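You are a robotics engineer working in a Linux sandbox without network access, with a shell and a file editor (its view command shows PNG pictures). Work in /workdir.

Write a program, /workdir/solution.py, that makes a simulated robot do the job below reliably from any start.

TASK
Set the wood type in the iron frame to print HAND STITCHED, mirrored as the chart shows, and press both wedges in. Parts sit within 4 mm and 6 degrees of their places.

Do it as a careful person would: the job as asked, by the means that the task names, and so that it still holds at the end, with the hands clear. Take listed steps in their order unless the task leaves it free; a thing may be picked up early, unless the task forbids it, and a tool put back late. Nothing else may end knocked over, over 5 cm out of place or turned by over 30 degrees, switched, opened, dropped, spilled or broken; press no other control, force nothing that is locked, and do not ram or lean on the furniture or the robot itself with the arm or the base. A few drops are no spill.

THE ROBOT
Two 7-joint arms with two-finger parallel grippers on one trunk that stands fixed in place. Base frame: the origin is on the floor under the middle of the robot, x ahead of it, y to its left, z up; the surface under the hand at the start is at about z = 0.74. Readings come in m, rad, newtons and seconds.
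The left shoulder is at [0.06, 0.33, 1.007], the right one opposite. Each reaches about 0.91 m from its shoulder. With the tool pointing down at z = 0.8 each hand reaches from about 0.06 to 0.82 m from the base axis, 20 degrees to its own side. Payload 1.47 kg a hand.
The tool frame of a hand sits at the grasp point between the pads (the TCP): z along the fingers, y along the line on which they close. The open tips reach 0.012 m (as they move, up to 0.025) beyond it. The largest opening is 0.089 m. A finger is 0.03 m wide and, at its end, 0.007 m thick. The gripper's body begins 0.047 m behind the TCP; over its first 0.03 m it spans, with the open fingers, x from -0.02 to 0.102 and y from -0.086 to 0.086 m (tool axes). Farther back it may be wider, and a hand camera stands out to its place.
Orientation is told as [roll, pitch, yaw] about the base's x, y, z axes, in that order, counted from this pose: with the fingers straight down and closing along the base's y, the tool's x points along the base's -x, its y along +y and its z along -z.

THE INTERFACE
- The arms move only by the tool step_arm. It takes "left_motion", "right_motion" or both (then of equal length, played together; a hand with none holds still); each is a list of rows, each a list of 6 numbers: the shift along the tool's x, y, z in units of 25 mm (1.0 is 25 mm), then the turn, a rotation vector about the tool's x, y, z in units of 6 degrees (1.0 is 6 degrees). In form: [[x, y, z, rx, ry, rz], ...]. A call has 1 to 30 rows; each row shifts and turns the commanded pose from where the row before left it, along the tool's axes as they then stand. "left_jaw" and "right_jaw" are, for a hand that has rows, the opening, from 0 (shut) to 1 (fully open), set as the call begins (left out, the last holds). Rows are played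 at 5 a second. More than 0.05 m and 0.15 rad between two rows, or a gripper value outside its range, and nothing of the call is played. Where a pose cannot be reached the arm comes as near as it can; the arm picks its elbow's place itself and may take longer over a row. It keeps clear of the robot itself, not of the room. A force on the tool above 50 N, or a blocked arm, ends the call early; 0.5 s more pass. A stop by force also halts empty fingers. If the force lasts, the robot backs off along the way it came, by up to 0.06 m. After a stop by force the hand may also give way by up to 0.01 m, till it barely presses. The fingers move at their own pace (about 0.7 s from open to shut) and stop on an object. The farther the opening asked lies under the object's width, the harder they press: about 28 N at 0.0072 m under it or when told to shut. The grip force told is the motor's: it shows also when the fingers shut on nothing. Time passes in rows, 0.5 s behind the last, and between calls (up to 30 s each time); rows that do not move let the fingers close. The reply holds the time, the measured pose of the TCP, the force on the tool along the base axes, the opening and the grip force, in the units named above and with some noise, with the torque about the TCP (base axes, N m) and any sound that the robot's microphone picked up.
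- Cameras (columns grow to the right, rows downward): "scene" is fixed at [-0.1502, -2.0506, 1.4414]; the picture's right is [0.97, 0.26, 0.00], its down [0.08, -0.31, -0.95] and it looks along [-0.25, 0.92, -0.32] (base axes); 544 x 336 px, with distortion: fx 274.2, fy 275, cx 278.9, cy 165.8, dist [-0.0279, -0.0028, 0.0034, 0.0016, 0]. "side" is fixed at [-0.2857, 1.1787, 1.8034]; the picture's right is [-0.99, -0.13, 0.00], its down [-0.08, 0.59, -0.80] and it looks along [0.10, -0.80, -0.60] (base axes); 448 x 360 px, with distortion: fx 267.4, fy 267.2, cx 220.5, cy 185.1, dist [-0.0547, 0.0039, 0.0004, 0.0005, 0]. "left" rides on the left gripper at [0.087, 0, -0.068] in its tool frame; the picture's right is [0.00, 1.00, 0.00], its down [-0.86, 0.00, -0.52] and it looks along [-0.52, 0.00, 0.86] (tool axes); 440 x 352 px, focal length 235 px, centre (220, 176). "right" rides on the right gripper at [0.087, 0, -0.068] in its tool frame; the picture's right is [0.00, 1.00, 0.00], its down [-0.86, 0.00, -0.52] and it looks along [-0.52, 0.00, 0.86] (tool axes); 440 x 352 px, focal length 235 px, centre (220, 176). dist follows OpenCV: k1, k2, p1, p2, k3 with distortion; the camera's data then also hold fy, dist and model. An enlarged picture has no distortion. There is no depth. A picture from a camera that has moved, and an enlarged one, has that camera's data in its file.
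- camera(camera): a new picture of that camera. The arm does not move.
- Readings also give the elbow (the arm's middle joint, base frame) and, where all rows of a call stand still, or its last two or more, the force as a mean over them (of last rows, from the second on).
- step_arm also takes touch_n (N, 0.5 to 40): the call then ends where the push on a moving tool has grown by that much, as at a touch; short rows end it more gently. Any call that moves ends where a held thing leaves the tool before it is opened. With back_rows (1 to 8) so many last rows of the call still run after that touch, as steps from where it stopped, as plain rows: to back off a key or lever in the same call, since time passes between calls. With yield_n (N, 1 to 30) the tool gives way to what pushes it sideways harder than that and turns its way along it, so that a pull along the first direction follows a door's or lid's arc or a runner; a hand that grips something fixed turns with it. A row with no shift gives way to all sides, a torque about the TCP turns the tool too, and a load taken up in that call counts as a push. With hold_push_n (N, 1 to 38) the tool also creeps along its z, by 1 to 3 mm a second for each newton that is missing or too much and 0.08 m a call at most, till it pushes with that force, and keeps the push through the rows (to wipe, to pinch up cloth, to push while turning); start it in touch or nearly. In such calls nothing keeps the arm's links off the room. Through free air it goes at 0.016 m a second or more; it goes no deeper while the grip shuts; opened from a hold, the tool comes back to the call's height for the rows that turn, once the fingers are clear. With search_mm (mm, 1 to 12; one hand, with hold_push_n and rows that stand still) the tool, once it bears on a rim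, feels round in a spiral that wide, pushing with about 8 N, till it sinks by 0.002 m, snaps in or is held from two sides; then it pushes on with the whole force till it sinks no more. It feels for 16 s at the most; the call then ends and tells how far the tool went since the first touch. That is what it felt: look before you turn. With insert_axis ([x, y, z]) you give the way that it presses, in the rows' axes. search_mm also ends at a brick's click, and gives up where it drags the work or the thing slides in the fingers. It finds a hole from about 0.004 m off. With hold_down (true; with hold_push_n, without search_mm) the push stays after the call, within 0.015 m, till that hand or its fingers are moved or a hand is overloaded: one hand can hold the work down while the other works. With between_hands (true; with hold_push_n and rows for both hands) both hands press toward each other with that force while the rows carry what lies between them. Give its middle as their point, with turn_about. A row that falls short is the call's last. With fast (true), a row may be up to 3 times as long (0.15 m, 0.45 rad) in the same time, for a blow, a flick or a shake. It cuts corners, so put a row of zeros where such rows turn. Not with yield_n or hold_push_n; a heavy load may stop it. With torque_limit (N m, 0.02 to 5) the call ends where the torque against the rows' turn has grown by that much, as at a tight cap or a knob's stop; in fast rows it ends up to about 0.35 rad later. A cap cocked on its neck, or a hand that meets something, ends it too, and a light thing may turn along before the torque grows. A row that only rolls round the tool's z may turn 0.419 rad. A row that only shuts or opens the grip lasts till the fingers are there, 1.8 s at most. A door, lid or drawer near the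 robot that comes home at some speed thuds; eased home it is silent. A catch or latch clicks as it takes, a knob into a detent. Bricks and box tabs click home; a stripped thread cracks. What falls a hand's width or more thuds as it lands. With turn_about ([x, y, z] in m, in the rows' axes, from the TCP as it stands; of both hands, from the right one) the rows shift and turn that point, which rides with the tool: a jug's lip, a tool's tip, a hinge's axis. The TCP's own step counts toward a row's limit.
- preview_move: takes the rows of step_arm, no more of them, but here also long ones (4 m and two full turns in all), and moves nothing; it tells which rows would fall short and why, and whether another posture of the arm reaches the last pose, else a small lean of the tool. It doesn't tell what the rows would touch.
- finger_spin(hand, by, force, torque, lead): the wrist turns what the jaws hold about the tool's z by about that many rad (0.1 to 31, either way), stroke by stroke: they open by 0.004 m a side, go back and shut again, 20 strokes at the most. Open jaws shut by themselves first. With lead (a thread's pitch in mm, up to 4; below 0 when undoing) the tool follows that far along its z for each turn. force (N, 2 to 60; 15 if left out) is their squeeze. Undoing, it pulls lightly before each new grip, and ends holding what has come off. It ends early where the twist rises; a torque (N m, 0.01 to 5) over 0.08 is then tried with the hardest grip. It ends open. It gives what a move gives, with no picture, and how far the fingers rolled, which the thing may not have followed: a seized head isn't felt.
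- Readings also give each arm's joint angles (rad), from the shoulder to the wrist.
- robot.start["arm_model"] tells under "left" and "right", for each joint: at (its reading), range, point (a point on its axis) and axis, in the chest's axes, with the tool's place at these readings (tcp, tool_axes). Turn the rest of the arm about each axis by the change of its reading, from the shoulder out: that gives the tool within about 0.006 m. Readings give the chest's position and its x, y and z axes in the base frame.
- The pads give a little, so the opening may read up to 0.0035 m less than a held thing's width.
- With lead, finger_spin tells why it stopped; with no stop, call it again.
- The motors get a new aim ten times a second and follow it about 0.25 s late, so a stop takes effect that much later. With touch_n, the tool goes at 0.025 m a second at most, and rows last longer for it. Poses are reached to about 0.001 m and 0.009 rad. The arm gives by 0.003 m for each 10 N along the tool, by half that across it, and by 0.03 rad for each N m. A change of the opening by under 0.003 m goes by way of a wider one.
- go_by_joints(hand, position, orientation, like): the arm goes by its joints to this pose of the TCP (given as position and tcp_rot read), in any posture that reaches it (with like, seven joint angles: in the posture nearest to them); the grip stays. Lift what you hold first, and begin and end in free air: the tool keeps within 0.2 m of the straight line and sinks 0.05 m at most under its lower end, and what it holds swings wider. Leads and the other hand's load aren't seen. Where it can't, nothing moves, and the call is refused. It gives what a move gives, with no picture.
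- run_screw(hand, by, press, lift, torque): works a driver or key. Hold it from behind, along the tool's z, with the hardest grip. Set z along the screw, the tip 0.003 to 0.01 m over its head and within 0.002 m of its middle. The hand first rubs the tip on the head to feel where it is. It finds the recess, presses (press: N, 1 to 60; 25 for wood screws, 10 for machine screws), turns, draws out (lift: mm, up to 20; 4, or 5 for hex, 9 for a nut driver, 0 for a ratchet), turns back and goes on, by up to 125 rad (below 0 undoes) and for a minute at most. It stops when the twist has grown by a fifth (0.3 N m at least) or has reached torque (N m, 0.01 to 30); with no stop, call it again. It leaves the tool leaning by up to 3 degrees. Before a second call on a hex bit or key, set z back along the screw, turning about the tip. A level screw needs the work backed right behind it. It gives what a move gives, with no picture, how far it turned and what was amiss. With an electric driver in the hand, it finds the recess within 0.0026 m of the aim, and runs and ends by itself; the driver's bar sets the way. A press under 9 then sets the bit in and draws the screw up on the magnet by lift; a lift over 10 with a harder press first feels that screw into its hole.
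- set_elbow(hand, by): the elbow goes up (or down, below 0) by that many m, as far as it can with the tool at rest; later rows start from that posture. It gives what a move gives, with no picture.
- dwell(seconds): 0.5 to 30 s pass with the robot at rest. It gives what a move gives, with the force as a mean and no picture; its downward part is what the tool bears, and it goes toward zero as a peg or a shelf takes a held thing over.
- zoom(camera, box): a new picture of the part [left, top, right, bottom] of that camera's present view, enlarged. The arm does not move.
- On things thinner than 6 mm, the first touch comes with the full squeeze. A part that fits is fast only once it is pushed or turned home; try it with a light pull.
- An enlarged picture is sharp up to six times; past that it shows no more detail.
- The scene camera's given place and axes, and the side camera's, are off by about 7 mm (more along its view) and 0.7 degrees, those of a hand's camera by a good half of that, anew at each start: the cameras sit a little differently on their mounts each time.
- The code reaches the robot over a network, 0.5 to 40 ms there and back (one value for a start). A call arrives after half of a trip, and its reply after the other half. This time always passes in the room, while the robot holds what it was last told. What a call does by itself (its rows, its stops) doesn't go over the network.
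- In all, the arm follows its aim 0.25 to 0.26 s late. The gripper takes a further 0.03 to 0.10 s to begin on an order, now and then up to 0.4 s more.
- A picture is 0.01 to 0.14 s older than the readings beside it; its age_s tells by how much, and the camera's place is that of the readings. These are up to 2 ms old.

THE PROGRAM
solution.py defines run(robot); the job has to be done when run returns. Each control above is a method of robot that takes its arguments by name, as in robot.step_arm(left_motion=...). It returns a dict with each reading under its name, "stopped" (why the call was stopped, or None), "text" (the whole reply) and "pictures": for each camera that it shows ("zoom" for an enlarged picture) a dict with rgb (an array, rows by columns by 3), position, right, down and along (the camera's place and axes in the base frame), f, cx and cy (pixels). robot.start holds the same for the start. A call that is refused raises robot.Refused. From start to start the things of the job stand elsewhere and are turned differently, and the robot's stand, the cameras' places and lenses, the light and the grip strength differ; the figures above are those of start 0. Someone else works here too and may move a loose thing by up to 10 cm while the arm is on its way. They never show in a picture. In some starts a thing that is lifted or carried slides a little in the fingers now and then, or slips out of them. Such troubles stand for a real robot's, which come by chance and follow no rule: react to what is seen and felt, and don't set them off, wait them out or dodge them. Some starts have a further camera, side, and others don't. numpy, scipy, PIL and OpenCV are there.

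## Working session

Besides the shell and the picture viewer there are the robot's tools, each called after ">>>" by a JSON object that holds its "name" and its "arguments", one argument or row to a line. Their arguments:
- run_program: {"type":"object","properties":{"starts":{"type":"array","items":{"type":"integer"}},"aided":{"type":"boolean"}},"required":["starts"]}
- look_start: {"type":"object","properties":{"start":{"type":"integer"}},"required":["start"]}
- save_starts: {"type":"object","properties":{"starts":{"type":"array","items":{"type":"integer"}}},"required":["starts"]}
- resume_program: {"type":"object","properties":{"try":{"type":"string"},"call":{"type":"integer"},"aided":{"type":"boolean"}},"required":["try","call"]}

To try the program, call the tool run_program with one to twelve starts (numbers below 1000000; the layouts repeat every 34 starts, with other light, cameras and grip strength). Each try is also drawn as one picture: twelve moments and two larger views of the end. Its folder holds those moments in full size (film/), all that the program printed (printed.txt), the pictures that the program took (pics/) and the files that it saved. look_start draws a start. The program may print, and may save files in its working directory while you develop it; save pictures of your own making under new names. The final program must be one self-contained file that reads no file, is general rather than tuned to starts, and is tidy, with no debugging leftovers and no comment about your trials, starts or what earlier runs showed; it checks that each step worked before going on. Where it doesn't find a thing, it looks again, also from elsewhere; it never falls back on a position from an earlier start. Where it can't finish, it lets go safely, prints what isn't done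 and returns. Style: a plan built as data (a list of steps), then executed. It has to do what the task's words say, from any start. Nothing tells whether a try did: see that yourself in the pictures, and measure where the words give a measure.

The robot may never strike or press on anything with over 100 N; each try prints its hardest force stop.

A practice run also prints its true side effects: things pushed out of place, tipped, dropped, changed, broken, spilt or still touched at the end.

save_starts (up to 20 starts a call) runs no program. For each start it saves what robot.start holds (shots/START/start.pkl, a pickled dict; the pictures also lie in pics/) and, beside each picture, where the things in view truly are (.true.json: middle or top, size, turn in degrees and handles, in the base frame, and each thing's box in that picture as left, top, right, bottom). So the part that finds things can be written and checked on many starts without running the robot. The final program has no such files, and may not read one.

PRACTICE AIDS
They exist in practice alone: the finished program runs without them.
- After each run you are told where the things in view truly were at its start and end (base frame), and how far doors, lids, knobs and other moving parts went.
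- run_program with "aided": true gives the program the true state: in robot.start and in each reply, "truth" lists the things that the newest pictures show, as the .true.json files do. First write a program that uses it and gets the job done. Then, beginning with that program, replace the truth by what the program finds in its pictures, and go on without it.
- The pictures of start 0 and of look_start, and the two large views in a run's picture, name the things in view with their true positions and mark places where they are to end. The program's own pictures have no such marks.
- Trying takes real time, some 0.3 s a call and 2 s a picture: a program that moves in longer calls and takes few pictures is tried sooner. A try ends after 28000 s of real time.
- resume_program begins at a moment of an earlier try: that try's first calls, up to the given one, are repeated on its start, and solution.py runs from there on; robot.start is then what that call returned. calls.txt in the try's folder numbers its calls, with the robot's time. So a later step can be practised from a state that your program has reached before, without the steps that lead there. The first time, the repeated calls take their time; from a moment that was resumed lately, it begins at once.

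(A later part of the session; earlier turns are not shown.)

```bash
cd /workdir; cat src/e_gwedge.py src/e_scene.py src/f_hand.py
```

```text
# ---------------------------------------------------------------- the wedges

def ring(radius, z):
    angles = np.linspace(0, 2 * np.pi, 16, endpoint=False)
    return np.c_[radius * np.cos(angles), radius * np.sin(angles), np.full(16, z)]


WEDGE_HALF = np.array([8, 12, 17]) * MM
# The corners of a wedge's body, which tapers to its foot, and of its knob, counted from the middle of the whole.
WEDGE_BODY = np.r_[grid([-5, 5], [-10, 10], [-17]), grid([-7.8, 7.8], [-12, 12], [-11, 1])] * MM
WEDGE_KNOB = np.r_[ring(7.3, 6.7), ring(7.5, 15.2), ring(6.4, 17)] * MM
# Every way that a wedge can lie, in steps of about fifteen degrees.
WEDGE_TURNS = Rotation.from_euler("ZYZ", [
    (yaw, tilt, roll) for tilt in range(0, 121, 15) for roll in range(0, 180, 15)
    for yaw in np.linspace(0, 360, int(24 * np.sin(np.radians(tilt))) + 1, endpoint=False)], degrees=True).as_matrix()


class Wedge(Part):
    """A brass wedge; z runs from its foot to its knob, y along its long side."""

    name = "wedge"
    sure = True
    lead = 0.0

    def __init__(self, position, axes):
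        super().__init__(position, axes, WEDGE_HALF)

    @property
    def credit(self):
        return self.support

    def points(self):
        shares = np.linspace(0, 1, 5)[:, None, None, None]
        between = shares * WEDGE_BODY[:, None] + (1 - shares) * WEDGE_BODY
        return self.to_base(np.r_[between.reshape(-1, 3), WEDGE_KNOB])

    def boxes(self):
        return [box_between(self, np.array(low) * MM, np.array(high) * MM)
                for low, high in (([-8, -12, -15], [8, 12, 1]), ([-7, -7, 1], [7, 7, 17]))]

    def edges(self, view):
        """Points on the outlines of the body and the knob, as shares of the half sizes, and their directions."""
        outlines = []
        for corners in (WEDGE_BODY, WEDGE_KNOB):
            pixels = view.project(self.to_base(corners)).astype(np.float32)
            order = cv2.convexHull(pixels, returnPoints=False)[:, 0]
            runs = np.roll(corners[order], -1, 0) - corners[order]
            marks = np.r_[0, np.cumsum(np.linalg.norm(runs, axis=1))]
            steps = np.arange(0.0009, marks[-1], 0.0018)
            side = np.searchsorted(marks, steps) - 1
            tangents = unit(runs[side])
            outlines.append((corners[order][side] + tangents * (steps - marks[side])[:, None], tangents, pixels[order]))
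        front, (points, tangents, _) = outlines[::-1] if self.to_local(view.position)[2] > 0 else outlines
        shown = np.array([cv2.pointPolygonTest(front[2], tuple(pixel), True) < -2
                          for pixel in view.project(self.to_base(points))])
        return np.r_[front[0], points[shown]] / self.half, np.r_[front[1], tangents[shown]]

    def read(self, views, others, trust=0.0):
        return self


def painted(view, shapes):
    """A mask of the view in which the outlines of these sets of corners are filled."""
    mask = np.zeros(view.clear.shape, np.uint8)
    for corners in shapes:
        cv2.fillConvexPoly(mask, cv2.convexHull(view.project(corners).astype(np.int32)), 1)
    return mask > 0


def brass_evidence(view, scene):
    """For each pixel: 1 where unexplained brass shows, -1 where it does not, 0 where the view cannot tell."""
    smooth = cv2.blur(view.rgb, (3, 3))
    _, green, blue = cv2.split(log_colour(smooth) - view.wood)
    frame = scene.frame
    on_grey = painted(view, [box.corners(-MM) for box in scene.trays + frame.boxes()])
    evidence = np.clip((green - blue - np.where(on_grey, np.float32(0.05), np.float32(0.28))) / 0.12, -1, 1)
    evidence[(smooth[..., 0] > 222) & (evidence < 0)] = 0
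    label = painted(view, [frame.to_base(grid([-0.031, 0.031], LABEL_Y + np.array([-7, 7]) * MM, [0]))])
    known = painted(view, [box.corners(0.7 * MM) for part in scene.parts for box in part.boxes()])
    evidence[(view.clear == 0) | known | label] = 0
    return evidence


def wedge_near(evidence, point, others):
    """The wedge near the point that covers most brass and fits the edges best, or None."""
    views = [view for view in evidence if view.shows(view.project(point))]
    if len(views) < 2:
        return None
    shifts = grid(*[np.arange(-12, 13, 1.5)] * 2, np.arange(-15, 16, 1.5))
    cells = grid(*[np.arange(-40, 41)] * 2)[:, ::-1] * MM
    scores = np.zeros((len(shifts), len(WEDGE_TURNS)), np.float32)
    for view in views:
        ray = unit(point - view.position)
        across = unit(np.cross(ray, view.axes[:, 0]))
        plane = np.array([across, np.cross(ray, across)])
        pixels = view.project(point + cells @ plane)
        patch = (sample(evidence[view], pixels) * view.shows(pixels)).reshape(81, 81)
        shadows = np.zeros((len(WEDGE_TURNS), 41, 41), np.uint8)
        for corners in (WEDGE_BODY, WEDGE_KNOB):
            flat = np.round((corners * 0.97 / MM @ (plane @ WEDGE_TURNS).transpose(0, 2, 1) + 20) * 8).astype(np.int32)
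            for shadow, outline in zip(shadows, flat):
                cv2.fillConvexPoly(shadow, cv2.convexHull(outline), 1, shift=3)
        offsets = np.clip(np.round(shifts @ plane.T).astype(int) + 20, 0, 40)
        used, index = np.unique(offsets, axis=0, return_inverse=True)
        windows = np.lib.stride_tricks.sliding_window_view(patch, (41, 41))[used[:, 1], used[:, 0]]
        scores += (windows.reshape(len(used), -1) @ shadows.reshape(len(shadows), -1).T.astype(np.float32))[index]
    positions, scores = point + shifts[scores.argmax(0)] * MM, scores.max(0)
    near = [box for box in others if box.distance(point) < 0.07]
    reaches = 2.2 * MM, 1.5 * MM, MM, 0.8 * MM
    wedges = []
    for _ in range(6):
        position, axes = positions[scores.argmax()], WEDGE_TURNS[scores.argmax()]
        scores[(WEDGE_TURNS[:, :, 2] @ axes[:, 2] > 0.9) & (np.abs(WEDGE_TURNS[:, :, 0] @ axes[:, 0]) > 0.9)] = -np.inf
        wedges.append(fit_part(Wedge(position, axes), views, reaches, near))
    best = None
    for _ in range(4):
        wedge = max((w for w in wedges if rests(w, near, 3 * MM)), key=lambda w: w.credit, default=None)
        if wedge is best:
            break
        best = wedge
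        wedges = [best] + [fit_part(Wedge(best.position, best.axes @ turn_by(nudge)), views, reaches, near)
                           for nudge in np.r_[np.eye(3), -np.eye(3)] * [0.15, 0.15, 0.25] if best.credit < 0.66]
    return best


def find_wedges(views, scene, wanted):
    """Adds the wedges that the views show within the wanted area. Returns the places where brass fits no wedge."""
    cells = grid(Bench.XS, Bench.YS, [PART_LEVEL])
    barred = ~wanted(cells)
    puzzles = []
    evidence = None
    for _ in range(5):
        evidence = evidence or {view: brass_evidence(view, scene) for view in views}
        total, seen = np.zeros((2, len(cells)), np.float32)
        for view, brass in evidence.items():
            pixels = view.project(cells)
            shown = view.shows(pixels)
            total += shown * np.maximum(sample(brass, pixels), 0)
            seen += shown
        density = cv2.GaussianBlur((total / np.maximum(seen, 2)).reshape(len(Bench.XS), -1), (0, 0), 3).ravel()
        density[barred] = 0
        if density.max() < 0.42:
            break
        point = cells[density.argmax()]
        wedge = wedge_near(evidence, point, scene.boxes())
        barred |= np.linalg.norm(cells - point, axis=1) < 0.016
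        if wedge and wedge.credit > CREDIBLE:
            scene.parts.append(wedge.level())
            evidence = None
        else:
            puzzles.append(point)
    return puzzles


# ---------------------------------------------------------------- the scene

TABLE = Box([0.6, 0, TABLE_Z - 0.2], np.eye(3), [1, 1.5, 0.2])


def locate_trays(bench, views):
    """The trays as whole boxes."""
    pale = bench.pale.copy()
    trays = []
    for _ in range(2):
        score, x, y, yaw = bench.match(pale, TRAY_HALF, range(-90, 90, 3))
        if score > 0.55:
            tray = Box([x, y, TABLE_Z + TRAY_HEIGHT / 2], spin(Z, yaw), [*TRAY_HALF, TRAY_HEIGHT / 2])
            trays.append(fit_part(tray, views, (4 * MM, 2 * MM, MM), spread=SLIDING))
            pale[tray.distance(bench.cells) < 5 * MM] = 0
    return trays


def tray_boxes(tray):
    """A tray as solid boxes: its floor and its four rims."""
    x, y, z = tray.half
    rims = [([-x, -y], [x, TRAY_RIM - y]), ([-x, y - TRAY_RIM], [x, y]),
            ([-x, -y], [TRAY_RIM - x, y]), ([x - TRAY_RIM, -y], [x, y])]
    return ([box_between(tray, [-x, -y, -z], [x, y, TRAY_FLOOR - z])]
            + [box_between(tray, [*low, -z], [*high, z]) for low, high in rims])


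def locate_chart(bench, trays):
    """The leaning chart as a solid box, found by its white foot; None where that is out of sight."""
    pale = bench.pale * (bench.seen > 0)
    for tray in trays:
        pale[tray.distance(bench.cells + Z * 0.01) < 0.025] = 0
    span = np.arange(-90, 91) * bench.CELL
    offsets = grid(span, span, [0]).reshape(len(span), len(span), 3)
    found = []
    for yaw in np.radians(range(-40, 41, 2)):
        behind, aside, _ = np.moveaxis(offsets @ spin(Z, yaw), -1, 0)
        kernel = (np.abs(aside) < CHART_HALF_WIDTH) * (np.abs(behind) < 0.012) * np.sign(behind)
        scores = cv2.filter2D(pale.astype(np.float32), -1, (kernel / (kernel > 0).sum()).astype(np.float32),
                              borderType=cv2.BORDER_CONSTANT) * (bench.cells[..., 0] > 0.55)
        found.append((scores.max(), *bench.cells.reshape(-1, 3)[scores.argmax(), :2], yaw))
    score, x, y, yaw = max(found)
    if score < 0.45:
        return None
    foot = Box([x, y, TABLE_Z], spin(Z, yaw) @ spin(Y, -CHART_SLOPE), np.zeros(3))
    side = CHART_HALF_WIDTH + 0.01 + (1 - score) * 0.2
    return box_between(foot, [-0.01, -side, -0.2], [0.32, side, 0])


class Slot:
    """A piece's place in the forme. Type is packed against the right end; a wedge stands at the left end."""

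    def __init__(self, row, index):
        self.row, self.index, self.name = row, index, FORME[row][index]
        x = CHANNEL_HALF[0] - (sum(WIDTH[name] for name in FORME[row][:index]) + WIDTH[self.name] / 2) * MM
        height = TYPE_HEIGHT
        if self.name == "wedge":
            x, height = WEDGE_HALF[0] + 0.4 * MM - CHANNEL_HALF[0], 2 * WEDGE_HALF[2]
        self.place = np.array([x, ROW_Y[row], height / 2 - CHANNEL_DEPTH])
        self.turns = spin(Z, [0, np.pi] if self.name == "wedge" else [0])

    def __str__(self):
        return f"{self.name} (place {self.index + 1} from the right in the {self.row} row)"

    def block(self, frame):
        """A block, yet unread, that stands in this place."""
        return Block(frame.to_base(self.place), frame.axes, size_of(self.name) / 2)

    def holds(self, part, frame):
        close = (np.abs(frame.to_local(part.position) - self.place) < np.array([3.5, 2, 2]) * MM).all()
        return (part.name == self.name and close
                and angle_between(frame.axes @ self.turns, part.axes).min() < np.radians(5))


SLOTS = {row: [Slot(row, index) for index in range(len(names))] for row, names in FORME.items()}


class Scene:
    """What stands on the bench, as far as it has been seen. misses are tool poses at which a move went wrong."""

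    def __init__(self):
        self.frame = self.chart = None
        self.trays, self.parts, self.misses = [], [], []

    def obstacles(self, but=None):
        """All boxes but the table and the trays' floors."""
        return (self.frame.boxes() + [rim for tray in self.trays for rim in tray_boxes(tray)[1:]]
                + [self.chart] * (self.chart is not None)
                + [box for part in self.parts if part is not but for box in part.boxes()])

    def boxes(self, but=None):
        return [TABLE] + [tray_boxes(tray)[0] for tray in self.trays] + self.obstacles(but)

    @property
    def ceiling(self):
        """The height above which the hands are clear of all parts."""
        return max([TABLE_Z + 0.05] + [part.corners()[:, 2].max() for part in self.parts]) + 15 * MM

    def on_frame(self):
        return [part for part in self.parts if self.frame.covers(part.points(), -2 * MM).any()]

    def move_frame(self, frame):
        """Gives the frame a new place; what lies on it goes along."""
        for part in self.on_frame() if self.frame else []:
            if self.frame.covers(part.position, 0):
                part.position = frame.to_base(self.frame.to_local(part.position))
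                part.axes = frame.axes @ self.frame.axes.T @ part.axes
        self.frame = frame

    def row(self, row):
        """The pieces that are set in this row, from its right end up to the first gap."""
        pieces = (next((part for part in self.parts if slot.holds(part, self.frame)), None) for slot in SLOTS[row])
        return list(itertools.takewhile(bool, pieces))

    def loose(self):
        """The parts that are neither set nor known as spare letters."""
        done = [part for row in FORME for part in self.row(row)]
        return [part for part in self.parts if part not in done and not (part.name in SPARES and part.sure)]

    def strays(self):
        """What lies in or on the frame without being set there."""
        done = [part for row in FORME for part in self.row(row)]
        return [part for part in self.on_frame() if part not in done]


# ---------------------------------------------------------------- the arms

STRAIGHTEST_ELBOW = 0.62


class Arm:
    """One arm's joints: the forward model, and postures with the elbow up for many poses at once."""

    def __init__(self, start, name):
        model = start["arm_model"][name]
        chest = np.array(start["chest position"])
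        self.side = 1 if name == "left" else -1
        self.at = np.array(model["at"])
        self.limits = np.array(model["range"])
        self.limits[3, 0] = STRAIGHTEST_ELBOW
        self.points = np.array(model["point"]) + chest
        self.axes = unit(np.array(model["axis"]))
        self.tcp = np.array(model["tcp"]) + chest
        self.tool = Rotation.from_matrix(np.array(model["tool_axes"]).T).as_matrix()
        self.shoulder = self.points[0]

    def forward(self, joints):
        """The tool's positions and axes, and each joint's points and axes."""
        turn, shift = np.tile(np.eye(3), (len(joints), 1, 1)), np.zeros((len(joints), 3))
        points, axes = [], []
        for i in range(7):
            points.append(turn @ self.points[i] + shift)
            axes.append(turn @ self.axes[i])
            turn = turn @ spin(self.axes[i], joints[:, i] - self.at[i])
            shift = points[-1] - turn @ self.points[i]
        return turn @ self.tcp + shift, turn @ self.tool, np.stack(points, 1), np.stack(axes, 1)

    def solve(self, positions, tools, seed=None):
        """Joint angles for the poses, and their least distance from a limit (below 0: out of reach)."""
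        if seed is None:
            away = positions - 0.2 * tools[:, :, 2] - self.shoulder
            joints = np.tile([0.0, 0.3, 0.0, 1.4, 0.0, 1.1, 0.0], (len(positions), 1))
            joints[:, 0] = -self.side * np.arctan2(away[:, 1], away[:, 0])
            _, now, _, axes = self.forward(joints)
            x_now, x_aim = now[:, :, 0], tools[:, :, 0]
            joints[:, 6] = np.arctan2((np.cross(x_now, x_aim) * axes[:, 6]).sum(1), (x_now * x_aim).sum(1))
        else:
            joints = seed.copy()
        free = np.array([1, 1, 0.05, 1, 1, 1, 1])
        for _ in range(20 if seed is None else 8):
            position, tool, points, axes = self.forward(joints)
            miss = np.concatenate([positions - position, 0.2 * turn_between(tool, tools)], 1)
            slopes = np.concatenate([np.cross(axes, position[:, None] - points), 0.2 * axes], 2) * free[:, None]
            gram = slopes.transpose(0, 2, 1) @ slopes + 1e-4 * np.eye(6)
            step = (slopes @ np.linalg.solve(gram, miss[..., None]))[..., 0] * free
            joints += step * np.minimum(1, 0.4 / (np.abs(step).max(1, keepdims=True) + 1e-9))
        if seed is None:
            joints[:, 6] = wrap(joints[:, 6])
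        room = np.minimum(joints - self.limits[:, 0], self.limits[:, 1] - joints).min(1)
        return joints, np.where(np.linalg.norm(miss, axis=1) < MM, room, -1.0)


class Hand:
    """One hand with its camera: moves, readings and pictures. load is the part it holds, in the tool's frame."""

    def __init__(self, robot, name):
        self.robot = robot
        self.name = name
        self.arm = Arm(robot.start, name)
        self.reply = robot.start
        self.mount = np.zeros(9)
        self.wood = None
        self.load = self.grip = None
        self.off_centre = [0.0]
        self.heard_snap = False

    def reading(self, name):
        return np.array(self.reply[f"{self.name}_{name}"])

    @property
    def pose(self):
        return (self.reading("position") + self.mount[6:],
                Rotation.from_euler("xyz", self.reading("tcp_rot")).as_matrix() @ TOOL_DOWN)

    @property
    def opening(self):
        return float(self.reading("grip_width"))

    @property
    def held(self):
        """The load where it is in the room."""
        position, tool = self.pose
        return self.load.at(position + tool @ self.load.position, tool @ self.load.axes)

    def note_held(self, part):
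        """Takes the part as the load. The pads square and centre it, so a steady offset across them is the camera's."""
        position, tool = self.pose
        axes = tool.T @ part.axes
        self.load = part.at((part.position - position) @ tool, least_turn(axes @ self.grip.turn[:, 1], Y) @ axes)
        self.load.position[1] = np.median(self.off_centre)

    def look_at_load(self):
        """Sees how the load sits between the fingers now. Returns the view."""
        view = self.view(2, self.held.position)
        position, tool = self.pose
        seen = fit_held(self.held, view, tool)
        if seen:
            self.off_centre.append((seen.position - position) @ tool[:, 1])
            self.note_held(seen)
        return view

    def pose_for(self, position, axes):
        """The tool pose that gives the load this pose."""
        tool = axes @ self.load.axes.T
        return position - tool @ self.load.position, tool

    def play(self, rows, opening=None, **options):
        if opening is not None:
            options[self.name + "_jaw"] = float(np.clip(opening / FULL_OPENING, 0, 1))
        options[self.name + "_motion"] = np.asarray(rows, float).tolist()
        self.reply = self.robot.step_arm(**options)
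        for line in self.reply["text"].splitlines():
            for sound in re.findall("snap|pop", line) if "heard" in line else []:
                self.heard_snap = sound == "snap"
        return self.reply["stopped"]

    def rest(self, rows=1, opening=None, **options):
        return self.play(np.zeros((rows, 6)), opening, **options)

    def follow(self, positions, tools, **options):
        """Moves the tool through these poses, one to a row. Returns why it stopped early, or None."""
        start, axes = self.pose
        before = np.r_[[axes], tools[:-1]]
        shifts = np.einsum("nc,nck->nk", np.diff(np.r_[[start], positions], axis=0), before)
        turns = Rotation.from_matrix(before.transpose(0, 2, 1) @ tools).as_rotvec()
        rows = np.r_[np.c_[shifts / ROW_SHIFT, turns / ROW_TURN], np.zeros((1, 6))]
        for first in range(0, len(rows), 30):
            if self.play(rows[first:first + 30], **options):
                return self.reply["stopped"]
        return None

    def glide(self, position, tool=None, pace=0.025, **options):
        """Moves the tool along a straight line, pace metres a row. Returns why it stopped early, or None."""
        start, axes = self.pose
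        turn = turn_between(axes, axes if tool is None else tool)
        count = int(max(np.linalg.norm(position - start) / pace, np.linalg.norm(turn) / 0.1)) + 1
        shares = np.linspace(0, 1, count + 1)[1:, None]
        return self.follow(start + shares * (position - start), turn_by(shares * turn) @ axes, **options)

    def swing(self, position, tool):
        """Goes by the joints, high over the bench."""
        joints = self.arm.solve(position[None], tool[None])[0][0]
        self.reply = self.robot.go_by_joints(
            hand=self.name, position=(position - self.mount[6:]).tolist(), like=joints.tolist(),
            orientation=Rotation.from_matrix(tool @ TOOL_DOWN).as_euler("xyz").tolist())
        self.rest(1, None if self.load else FULL_OPENING)

    def view(self, zoom, point=None):
        """The camera's whole field, made sharp by enlarged tiles: everywhere, or only round the point."""
        self.reply = {**self.reply, **self.robot.camera(camera=self.name)}
        whole = self.reply["pictures"][self.name]
        corners = grid(range(zoom), range(zoom)) * PICTURE
        if point is not None:
            pixel = View(whole, self.mount, self.opening, self.wood).project(point)
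            corners = [np.clip(np.round(pixel * zoom - PICTURE / 2), 0, PICTURE * (zoom - 1))]
        boxes = [(np.r_[corner, corner + PICTURE] / zoom).tolist() for corner in corners]
        tiles = [self.robot.zoom(camera=self.name, box=box)["pictures"]["zoom"] for box in boxes]
        gap = self.opening + (3 * MM if self.load else 0)
        return View(stitch(whole, tiles, zoom), self.mount, gap, self.wood)
```

```bash
cd /workdir; cat src/g_plan.py
```

```text
# ---------------------------------------------------------------- room for the hand

def hand_shape(width, opening, load=None):
    """The hand as boxes along the tool's axes (middles, half sizes), its fingers anywhere between two openings."""
    tip, near, far = np.array([finger_reach(width), width / 2, opening / 2]) / MM
    finger = np.array([[[-15, near, tip - 20], [15, far + 7, tip]],
                       [[-15, near, tip - 45], [15, far + 14, tip - 18]],
                       [[-17, near, -50], [17, far + 30, tip - 38]]])
    body = [[[-20, -86, -77], [102, 86, -47]], [[-45, -60, -200], [110, 60, -77]]]
    spans = np.r_[finger, finger * [1, -1, 1], body] * MM
    if load:
        spans = np.r_[spans, [[load.corners().min(0), load.corners().max(0)]]]
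    return spans.mean(1), np.abs(spans[:, 1] - spans[:, 0]) / 2


def lowest(shape, tools):
    """How far above the TCP the shape's lowest point lies."""
    up = tools[..., 2, :]
    return (up @ shape[0].T - np.abs(up) @ shape[1].T).min(-1)


def way_out(tool):
    """The direction closest to straight up in which open fingers slide off a part."""
    return unit(Z - tool[:, 1] * tool[2, 1])


def clearance(shape, positions, tool, boxes):
    """How far the shape stays from the boxes, for each position of the tool, by the best separating plane."""
    if not boxes:
        return np.ones(len(positions))
    middles, halves = shape
    sides = np.array([box.axes.T for box in boxes]) @ tool
    own = np.broadcast_to(np.eye(3), sides.shape)
    crossed = np.cross(own[:, :, None], sides[:, None]).reshape(-1, 9, 3)
    crossed[np.linalg.norm(crossed, axis=2) < 1e-3] = X
    normals = np.concatenate([own, sides, unit(crossed)], 1)
    radii = np.einsum("bnk,bk->bn", np.abs(normals @ sides.transpose(0, 2, 1)), [box.half for box in boxes])
    middle = np.einsum("bnc,bc->bn", normals, np.array([box.position for box in boxes]) @ tool)
    apart = (middle[..., None] - normals @ middles.T) - (normals @ (positions @ tool).T).transpose(2, 0, 1)[..., None]
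    return (np.abs(apart) - radii[..., None] - np.abs(normals) @ halves.T).max(2).min((1, 2))


def within_reach(shape, position, tool, boxes):
    """The boxes that the shape could meet if the tool moved a little from this pose."""
    return [box for box in boxes if box.distance(position) < 0.25
            and clearance(shape, position[None], tool, [box])[0] < 0.04]


def crowding(room, margin):
    """What it costs to work with so little room."""
    return np.where(room < margin, np.inf, (np.maximum(4.5 * MM - room, 0) / (2.2 * MM)) ** 2)


def postures(arm, positions, tools, scene):
    """The arm's joints for the poses, and a cost that is infinite where it cannot work there."""
    joints, room = arm.solve(positions, tools)
    room = np.minimum(room, arm.solve(positions + 0.06 * Z, tools, joints)[1])
    wrists = arm.forward(joints)[2][:, 4]
    fine = (room > 0.15) & (wrists[:, 2] > TABLE_Z + 0.125) & (positions[:, 1] * arm.side > -0.25)
    if scene.chart:
        fine &= scene.chart.distance(wrists) > 0.07
    costs = np.where(fine, 3 * np.maximum(0.4 - room, 0), np.inf)
    for position, tool in scene.misses:
        costs += (np.linalg.norm(positions - position, axis=1) < 0.03) * (1 + 3 * (angle_between(tools, tool) < 0.2))
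    return joints, costs


def look_pose(target, distance, heading, slant):
    """The tool pose whose camera looks at the target from that distance, slanting from straight down."""
    tool = spin(Z, heading) @ spin(Y, CAMERA_LEAN - slant) @ TOOL_DOWN
    return target - tool @ (CAMERA_AXES[:, 2] * distance + CAMERA_AT), tool


def viewpoints(arm, point, distance, scene, first_heading):
    """Up to four safe poses, with their joints, that see the point from directions as different as can be."""
    headings, slants = grid(first_heading + np.radians(range(0, 360, 15)), [0.8, 0.55, 0.3, 0.1]).T
    positions, tools = look_pose(point, distance, headings, slants)
    joints, costs = postures(arm, positions, tools, scene)
    shape = hand_shape(0.03, FULL_OPENING)
    fine = np.isfinite(costs) & (positions[:, 2] + lowest(shape, tools) > scene.ceiling)
    for i in np.flatnonzero(fine) if scene.chart else []:
        fine[i] = clearance(shape, positions[i:i + 1], tools[i], [scene.chart])[0] > 0.02
    rays = tools @ CAMERA_AXES[:, 2]
    apart = np.where(fine, 2 + slants, 0)
    chosen = []
    while len(chosen) < 4 and apart.max() > 0.15:
        chosen.append(apart.argmax())
        apart = np.minimum(apart, np.linalg.norm(rays - rays[chosen[-1]], axis=1))
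    return [(positions[i], tools[i], joints[i]) for i in sorted(chosen, key=lambda i: joints[i, 6])]


def course(hand, position, tool, joints, shape, scene, pace):
    """Poses, one to a row, that lead through free air to this pose; None where the chart is in the way.

    The hand keeps its lowest point on a straight line, or bows towards the shoulder, and turns as its joints would.
    """
    start, axes = hand.pose
    now, actual = hand.arm.solve(start[None], axes[None])[0][0], hand.reading("joint angles")
    roll = actual[6] + actual[4] * np.cos(actual[5])
    now[6] = roll + wrap(now[6] - roll)
    errors = turn_between(hand.arm.forward(np.array([now, joints]))[1], np.array([axes, tool]))
    floors = start[2] + lowest(shape, axes), position[2] + lowest(shape, tool)
    inward = unit(hand.arm.shoulder - (start + position) / 2)

    def path(shares, arch):
        turned = np.interp(shares, [arch, 1 - arch], [0, 1])[:, None]
        seeds = now + turned * (joints - now)
        tools = turn_by((1 - turned) * errors[0] + turned * errors[1]) @ hand.arm.forward(seeds)[1]
        places = start + shares[:, None] * (position - start)
        places[:, 2] = np.interp(shares, [0, 1], floors) - lowest(shape, tools)
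        return places + arch * np.sin(np.pi * shares)[:, None] * inward, tools, seeds

    fine = np.linspace(0, 1, 41)
    ways = []
    for arch in (0, 0.05, 0.1, 0.16, 0.24):
        places, tools, seeds = path(fine, arch)
        room = [clearance(shape, p[None], t, [scene.chart] * (scene.chart is not None))[0]
                for p, t in zip(places, tools)]
        if min(room) >= min(0.02, room[0] - MM, room[-1] - MM):
            ways.append((hand.arm.solve(places, tools, seeds)[1].min() < -0.2, arch, places, tools))
            if not ways[-1][0]:
                break
    if not ways:
        return None
    _, arch, places, tools = min(ways)
    steps = np.maximum(np.linalg.norm(np.diff(places, axis=0), axis=1) / pace,
                       angle_between(tools[:-1], tools[1:]) / 0.13)
    rows = np.r_[0, np.cumsum(steps + 1e-6)]
    places, tools, _ = path(np.interp(np.linspace(0, rows[-1], int(rows[-1]) + 2), rows, fine), arch)
    return places[1:], tools[1:]


# ---------------------------------------------------------------- picking and placing

# A way to hold a part: the tool's axes and a choice of places for the TCP, both in the part's frame, with their costs.
Grip = namedtuple("Grip", "turn width offsets costs")
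# A grip that this hand can take from this opening and in this posture.
Hold = namedtuple("Hold", "hand grip opening joints")
# Poses that all have the same face up, with their costs; final ones lie in the forme.
Stance = namedtuple("Stance", "positions axes costs final")
# One pick and place. end is the part where it is put, joints the posture there.
Transfer = namedtuple("Transfer", "cost hold offset end joints final")

MOST_TILT = np.radians(63)
RELEASE_GAP = 7 * MM
HEADINGS = np.radians(range(0, 360, 30))


def pinches(middle, half, across):
    """The grips that close along this direction on a box about the middle, with the pads well on its faces."""
    along_face = np.cross(across, np.roll(across, 1) if across[2] else Z)
    sides = np.array([along_face, np.cross(across, along_face)])
    spans = np.linalg.norm(sides * half, axis=1)
    width = 2 * np.linalg.norm(across * half)
    face = grid(*np.linspace(-0.92, 0.92, 12) * spans[:, None]) @ sides
    tips = grid(np.arange(-36, 37, 2), [0], np.arange(-27, 16, 2)) * MM
    for sign, angle in itertools.product((1, -1), np.radians(range(0, 360, 15))):
        along = spin(across, angle) @ along_face
        turn = np.column_stack([np.cross(sign * across, along), sign * across, along])
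        x, _, z = np.moveaxis(face @ turn - tips[:, None], -1, 0)
        covered = (np.abs(x) < 14 * MM) & (z < -MM) & (z > -28 * MM)
        contact = covered.mean(1) * 4 * spans.prod() / MM ** 2
        lever = np.linalg.norm(covered @ face, axis=1) / np.maximum(covered.sum(1), 1)
        costs = 90 / np.maximum(contact, 1) + lever / 0.02 + np.abs(tips[:, 0]) / 0.06
        keep = (contact > 38) & (z.min(1) > -60 * MM) & (tips[:, 2] < (face @ turn)[:, 2].max())
        yield Grip(turn, width, middle + (tips[keep] - finger_reach(width) * Z) @ turn.T, costs[keep])


@functools.cache
def grips_for(name):
    """Every grip on two opposite faces of a piece, or on a wedge's body or knob."""
    if name != "wedge":
        return [grip for across in np.eye(3) for grip in pinches(np.zeros(3), size_of(name) / 2, across)]
    body = Box([0, 0, -5 * MM], np.eye(3), np.array([7.8, 12, 6]) * MM)
    grips = [grip for across in (X, Y) for grip in pinches(body.position, body.half, across)]
    for across in spin(Z, np.radians([45, 135])) @ X:
        for turn, width, offsets, costs in pinches(12 * MM * Z, np.array([7.4, 7.4, 5]) * MM, across):
            keep = clearance(hand_shape(width, width), offsets, turn, [body]) > 1.5 * MM
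            keep &= np.abs(offsets @ turn[:, 0] - 12 * MM * turn[2, 0]) < 11 * MM
            grips += [Grip(turn, width, offsets[keep], costs[keep] + 4)] * bool(keep.any())
    return grips


def tilt_of(tool):
    return np.arccos(np.clip(-tool[2, 2], -1, 1))


def holds_for(part, hands, scene, boxes, margin):
    """The ways in which the hands can take the part from where it lies among these boxes."""
    boxes = [box for box in boxes if box.distance(part.position) < 0.2]
    grips = [grip for grip in grips_for(part.name)
             if tilt_of(part.axes @ grip.turn) < MOST_TILT and abs(part.axes[2] @ grip.turn[:, 1]) < 0.72]
    tools = part.axes @ np.array([grip.turn for grip in grips])
    middles = part.to_base([grip.offsets[grip.costs.argmin()] for grip in grips])
    reached = [(hand, *postures(hand.arm, middles, tools, scene)) for hand in hands]
    holds = []
    for i, (grip, tool) in enumerate(zip(grips, tools)):
        able = [(hand, joints[i], costs[i]) for hand, joints, costs in reached if np.isfinite(costs[i])]
        near = within_reach(hand_shape(grip.width, grip.width + 0.01), middles[i], tool, boxes) if able else []
        for slack, worry in ((10 * MM, 0), (5 * MM, 1.5)) if able else ():
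            shape = hand_shape(grip.width, grip.width + slack)
            offsets, costs = grip.offsets, grip.costs + worry + (tilt_of(tool) / 0.6) ** 2 + 4 * tool[2, 1] ** 2
            room = np.ones(len(offsets))
            for step in (0, 12 * MM, 28 * MM):
                room = np.minimum(room, clearance(shape, part.to_base(offsets) + way_out(tool) * step, tool, near))
                offsets, costs, room = offsets[room >= margin], costs[room >= margin], room[room >= margin]
            costs = costs + crowding(room, margin)
            holds += [Hold(hand, Grip(grip.turn, grip.width, offsets, costs + cost), grip.width + slack, joints)
                      for hand, joints, cost in able if len(offsets)]
    return holds


def present_hold(hand):
    """The hold that the hand has on its load."""
    turn = hand.load.axes.T
    grip = Grip(turn, hand.grip.width, -(turn @ hand.load.position)[None], np.zeros(1))
    return Hold(hand, grip, hand.opening, hand.reading("joint angles"))


def is_buried(part, scene):
    """Whether another part lies over this one."""
    over = [box for other in scene.parts if other is not part for box in other.boxes()]
    room = clearance((np.zeros((1, 3)), part.half[None]), part.position + np.outer([0, 6, 14], Z) * MM, part.axes, over)
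    return room.min() < min(room[0], 0) - 2.5 * MM


def slot_stance(slot, frame):
    count = len(slot.turns)
    return Stance(np.tile(frame.to_base(slot.place), (count, 1)), frame.axes @ slot.turns, np.zeros(count), True)


def open_spots(part, hands, scene, goal, but):
    """Level spots in the open and well within the bench's edges, with their costs as a stop on the way to the goal."""
    spots = grid(np.arange(0.3, 0.8, 0.015), np.arange(-0.5, 0.5, 0.015), [TABLE_Z])
    for tray in scene.trays:
        spots[tray.distance(spots + 0.01 * Z) < 0, 2] += TRAY_FLOOR
    things = [box.corners() for box in scene.trays + scene.frame.boxes()] + [[p.position] for p in scene.parts]
    borders = ConvexHull(np.concatenate(things)[:, :2]).equations
    inside = (spots[:, :2] @ borders[:, :2].T + borders[:, 2]).max(1) < -0.025
    room = np.min([box.distance(spots + 2 * MM * Z) for box in scene.obstacles(but)], 0) - part.half.max()
    arm = min((hand.arm for hand in hands), key=lambda arm: np.linalg.norm(goal - arm.shoulder))
    stretch = np.linalg.norm((spots - arm.shoulder)[:, :2], axis=1)
    costs = (3 * (np.linalg.norm(spots - part.position, axis=1) + np.linalg.norm(spots - goal, axis=1)
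                  - np.linalg.norm(goal - part.position))
             + 60 * np.maximum(0.06 - room, 0) + 40 * np.clip(stretch - 0.62, 0, 0.1)
             + 4 * (spots[:, 1] * arm.side < -0.2))
    costs[~inside | (room < 0.022)] = np.inf
    chosen, left = [], costs.copy()
    while len(chosen) < 20 and np.isfinite(left.min()):
        chosen.append(left.argmin())
        left[np.linalg.norm(spots - spots[chosen[-1]], axis=1) < 0.05] = np.inf
    return spots[chosen], costs[chosen]


def work_left(part):
    """A guess at what it still costs to set a part that rests like this."""
    return 7 + 10 * (1 - np.round(part.axes[2, 2]))


def open_stances(part, hands, scene, goal, but=None):
    """The ways to put the part down in the open, one for each face that it can rest on."""
    spots, costs = open_spots(part, hands, scene, goal, but)
    spot, heading = grid(range(len(spots)), range(len(HEADINGS))).astype(int).T
    stances = []
    for up in (Z, X, -X) if part.name == "wedge" else (Z, X, -X, Y, -Y, -Z):
        axes = spin(Z, HEADINGS) @ least_turn(up, Z)
        awkward = 0.25 * angle_between(axes, scene.frame.axes) if up[2] > 0 else 0.6 * (1 + axes[:, 0, 2])
        stances.append(Stance(spots[spot] + Z * (np.abs(up) @ part.half), axes[heading],
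                              costs[spot] + awkward[heading], False))
    return stances if len(spots) else []


def transfers(part, holds, stances, scene, boxes, margin):
    """Ways to bring the part from these holds into these stances, the promising ones first."""
    pairs = []
    for hold, stance in itertools.product(holds, stances):
        tool = stance.axes[0] @ hold.grip.turn
        tilt = tilt_of(tool)
        if tilt < (np.radians(35) if stance.final else MOST_TILT + 0.1) and abs(tool[2, 1]) < 0.1:
            cost = 3 + (tilt / (0.16 if stance.final else 0.6)) ** 2
            ahead = 0 if stance.final else work_left(part.at(part.position, stance.axes[0]))
            pairs.append((cost + ahead + hold.grip.costs.min(), cost, hold, stance))
    for _, cost, hold, stance in sorted(pairs, key=lambda pair: pair[0]):
        turn, width, offsets, grip_costs = hold.grip
        shape = hand_shape(width, width + RELEASE_GAP)
        tools = stance.axes @ turn
        middles = stance.positions + stance.axes @ offsets[grip_costs.argmin()]
        joints, costs = postures(hold.hand.arm, middles, tools, scene)
        costs += stance.costs + 0.15 * np.abs(joints - hold.joints).max(1)
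        for i in np.argsort(costs)[:min(10, np.isfinite(costs).sum())]:
            near = within_reach(shape, middles[i], tools[i], boxes)
            room = clearance(shape, stance.positions[i] + offsets @ stance.axes[i].T, tools[i], near)
            total = grip_costs + crowding(room, margin)
            if np.isfinite(total.min()):
                yield Transfer(cost + costs[i] + total.min(), hold, offsets[total.argmin()],
                               part.at(stance.positions[i], stance.axes[i]), joints[i], stance.final)
                break


def best_transfer(part, holds, stances, scene, margin):
    """The best of the first few ways to bring the part into one of the stances, or None."""
    found = itertools.islice(transfers(part, holds, stances, scene, scene.boxes(but=part), margin), 5)
    return min(found, key=lambda move: move.cost + (0 if move.final else work_left(move.end)), default=None)


def plan_transfers(part, slot, hands, scene, margin):
    """A cheap series of transfers that ends with the part in the slot; empty if none is found."""
    boxes, goal = scene.boxes(but=part), slot_stance(slot, scene.frame)
    order = itertools.count()
    queue = [(0, next(order), part, [])]
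    for _ in range(12):
        if not queue:
            break
        _, _, state, moves = heapq.heappop(queue)
        if moves and moves[-1].final:
            return moves
        holds = holds_for(state, hands, scene, boxes, margin)
        found = list(itertools.islice(transfers(state, holds, [goal], scene, boxes, margin), 5))
        if min((move.cost for move in found), default=np.inf) > 10:
            stances = open_stances(state, hands, scene, goal.positions[0], but=part)
            found += itertools.islice(transfers(state, holds, stances, scene, boxes, margin), 5)
        for move in found:
            cost = sum(step.cost for step in moves + [move]) + (0 if move.final else 1.3 * work_left(move.end))
            heapq.heappush(queue, (cost, next(order), move.end, moves + [move]))
    return next((moves for *_, moves in sorted(queue) if moves[-1].final), [])
```

```bash
cd /workdir; cat src/h_bench.py
```

```text
# ---------------------------------------------------------------- getting about and looking round

PARKING = np.array([0.36, 0.48, 1.02])
FACING_OUT = spin(Z, np.pi) @ TOOL_DOWN
SURVEY_SPOTS = [(x, 0.41) for x in (0.34, 0.47, 0.6, 0.73)] + [(x, 0.12) for x in (0.73, 0.6, 0.47, 0.34)]
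HOVER = 0.06
# How far round a place to look: for a thing that has stayed there, for one that may have gone, or everywhere.
CLOSE_BY, ROUND_ABOUT, EVERYWHERE = 0.035, 0.125, np.inf


class Setback(Exception):
    """Something did not go as planned. If it has a place, that place has to be looked at again."""

    def __init__(self, reason, place=None, radius=CLOSE_BY):
        super().__init__(reason)
        self.place, self.radius = place, radius


class Scout:
    """Brings the hands about through free air, one at a time, and keeps the scene up to date with their cameras."""

    def __init__(self, robot):
        self.hands = [Hand(robot, name) for name in ("left", "right")]
        self.scene = Scene()
        self.puzzles = []
        self.counted = 0
        self.headings = itertools.count(np.pi, 0.9)

    def rise(self, hand):
        """Lifts the hand, and what it holds, above everything on the bench."""
        position, tool = hand.pose
        way = Z if hand.load else way_out(tool)
        lack = self.scene.ceiling - position[2] - lowest(hand_shape(hand.opening, hand.opening, hand.load), tool)
        if lack > 3 * MM:
            hand.glide(position + way * lack / way[2], pace=0.012)

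    def travel(self, hand, position, tool, joints, opening=None):
        """Brings the tool to a pose above the parts; the other hand makes way."""
        for other in self.hands:
            if other is not hand:
                self.park(other)
        self.fly(hand, position, tool, joints, opening)

    def fly(self, hand, position, tool, joints, opening):
        def way():
            widths = sorted([hand.opening, opening or hand.opening])
            return course(hand, position, tool, joints, hand_shape(*widths, hand.load), self.scene,
                          0.03 if hand.load else 0.045)

        self.rise(hand)
        twisted = abs(hand.reading("joint angles")[2]) > 0.8 and not hand.load
        path = None if twisted else way()
        if path is None:
            self.park(hand)
            path = way()
        stopped = "there is no free way" if path is None else hand.follow(*path, opening=opening)
        if hand.load and hand.opening < hand.grip.width - 6 * MM:
            hand.load = None
            raise Setback("the load slipped out", hand.pose[0], ROUND_ABOUT)
        if stopped or np.linalg.norm(hand.pose[0] - position) > 8 * MM or angle_between(hand.pose[1], tool) > 0.08:
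            self.scene.misses.append((position, tool))
            raise Setback(f"the {hand.name} hand did not get through: {stopped}")

    def hover(self, hand, place, tool, joints, opening=None):
        """Brings the tool to where it can come straight down to this pose."""
        way = Z if hand.load else way_out(tool)
        width = opening or hand.opening
        lack = self.scene.ceiling - place[2] - lowest(hand_shape(width, width, hand.load), tool)
        self.travel(hand, place + way * max(HOVER, lack / way[2]), tool, joints, opening)

    def park(self, hand):
        """Takes the hand out of the way, and into a good posture."""
        spot = PARKING * [1, hand.arm.side, 1]
        if np.linalg.norm(hand.pose[0] - spot) < 0.02:
            return
        if hand.pose[0][2] < 0.95:
            self.rise(hand)
            position = hand.pose[0]
            inward = (hand.arm.shoulder - position) * [1, 1, 0]
            hand.glide(position + inward * max(1 - 0.45 / np.linalg.norm(inward), 0) + Z * max(0.95 - position[2], 0),
                       pace=0.04)
        hand.swing(spot, FACING_OUT)

    def views_of(self, hand, point, distance, look):
        """What look() gives from up to four sides of the point."""
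        views = []
        for position, tool, joints in viewpoints(hand.arm, point, distance, self.scene, next(self.headings)):
            self.travel(hand, position, tool, joints, FULL_OPENING)
            views.append(look())
        return views

    def survey(self):
        """Looks over the whole bench, finds the frame and the furniture, and sets the cameras right by the frame."""
        scene, views = self.scene, []
        for hand in self.hands:
            self.park(hand)
        for hand in self.hands:
            for x, y in SURVEY_SPOTS:
                hand.swing(*look_pose(np.array([x, y * hand.arm.side, TABLE_Z]), 0.32, np.pi, 0))
                views.append(hand.view(3))
            hand.wood = np.median([view.wood for view in views[-len(SURVEY_SPOTS):]], 0)
            self.park(hand)
        bench = Bench(views, TABLE_Z + FRAME_HEIGHT)
        frame = locate_frame(bench) or scene.frame
        if frame is None:
            raise Setback("the frame is not in sight")
        scene.trays = locate_trays(bench, views)
        scene.chart = locate_chart(Bench(views, TABLE_Z), scene.trays)
        close = [view for hand in self.hands
                 for view in self.views_of(hand, frame.position, 0.22, functools.partial(hand.view, 2))]
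        over = [view for view in views if view.shows(view.project(frame.position))]
        if scene.frame:
            self.sight_frame(over + close, guess=frame)
        else:
            self.calibrate(frame, over + close)
            for view in views + close:
                view.refresh()
            scene.trays = locate_trays(Bench(views, TABLE_Z + FRAME_HEIGHT), views)
        self.puzzles = self.take_stock(views + close, frame.position, EVERYWHERE)[:8]
        self.counted = len(scene.parts)

    def calibrate(self, guess, views):
        """Finds the frame's place and the errors of both cameras together."""
        mounts = [hand.mount for hand in self.hands]
        frame, share = fit_frame(guess, views, np.array([12, 12, 8, 5, 3, 2, 1.2, 1.2]) * MM, mounts=mounts)
        if share < 0.4:
            for mount in mounts:
                mount[:] = 0
            raise Setback("the frame is not seen clearly")
        self.scene.frame = frame

    def explore(self, place, radius):
        """Looks at a place from several sides, and takes stock there."""
        if radius == EVERYWHERE:
            return self.survey()
        point = np.r_[place[:2], PART_LEVEL]
        for hand in sorted(self.hands, key=lambda hand: np.linalg.norm(hand.arm.shoulder - point)):
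            views = self.views_of(hand, point, 0.16 + radius, functools.partial(
                hand.view, 3, point if radius <= CLOSE_BY else None))
            if len(views) > 1:
                if self.scene.frame.covers(point, radius):
                    self.sight_frame(views)
                self.take_stock(views, point, radius)
                self.counted = max(self.counted, len(self.scene.parts))
                return

    def look_again(self, place, least):
        """Explores a place, and wider round it for as long as a part is missing."""
        for radius in (CLOSE_BY, ROUND_ABOUT, EVERYWHERE):
            if radius >= least:
                self.explore(place, radius)
                if len(self.scene.parts) >= self.counted:
                    return

    def sight_frame(self, views, load=None, guess=None):
        """Follows the frame where it has shifted."""
        far = np.array([10, 8, 5, 3, 2, 1.2, 1.2]) * MM
        fits = []
        for start, reaches in ((self.scene.frame, far[3:]), (guess or self.scene.frame, far)):
            scene = copy.deepcopy(self.scene)
            scene.move_frame(start)
            others = [box for part in scene.parts + [load] * bool(load) for box in part.boxes()]
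            fits.append(fit_frame(start, views, reaches, others))
            if fits[-1][1] > 0.85:
                break
        frame, share = max(fits, key=lambda fit: fit[1])
        if share < 0.45:
            raise Setback("the frame is not where it was", self.scene.frame.position, EVERYWHERE)
        self.scene.move_frame(frame)

    def confirm(self, part, views):
        """Whether the views show the part at about its place; if so it takes over what they show."""
        def trial(reaches, spread, doubt):
            guess = fit_part(copy.copy(part), views, np.array(reaches) * MM, others, spread)
            return guess.read(views, others, trust=min(part.lead, 25)).credit - doubt, guess

        others, far = self.scene.boxes(but=part), [3, 2, 1.2, 0.8]
        trials = [(far[2:], SLIDING, 0), (far, SLIDING, 0.02)] + [(far, ANY_WAY, 0.08)] * (len(views) > 1)
        _, seen = max(itertools.starmap(trial, trials), key=lambda found: found[0])
        packed = any(slot.holds(seen, self.scene.frame) for row in SLOTS.values() for slot in row)
        if seen.credit < (0.35 if packed else CREDIBLE):
            return False
        vars(part).update(vars(seen.level()))
        return True

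    def take_stock(self, views, point, radius):
        """Brings the parts round the point up to date. Returns the places that stay unexplained."""
        def wanted(points):
            free = True if scene.chart is None else scene.chart.distance(points) > 0
            return free & (np.linalg.norm((points - point)[..., :2], axis=-1) < radius) & (np.abs(points[..., 1]) < 0.6)

        scene = self.scene
        lost = [part for part in scene.parts if wanted(part.position) and not (part.sure and self.confirm(part, views))]
        scene.parts = [part for part in scene.parts if part not in lost]
        for slot in (slot for row in SLOTS.values() for slot in row[:-1]):
            block = slot.block(scene.frame)
            if (wanted(block.position) and rests(block, scene.boxes(), 4 * MM) and self.confirm(block, views)
                    and block.sure and slot.holds(block, scene.frame) and rests(block, scene.boxes(), 2 * MM)):
                scene.parts.append(block)
        puzzles = find_blocks(views, scene, wanted)
        puzzles = find_wedges(views, scene, wanted) + puzzles
        for part in lost:
            if part.sure and rests(part, scene.boxes(), 2 * MM) and (is_buried(part, scene) or self.confirm(part, views)):
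                scene.parts.append(part)
        for part in scene.parts:
            if wanted(part.position) and radius < EVERYWHERE:
                part.just_seen = True
        return puzzles
```

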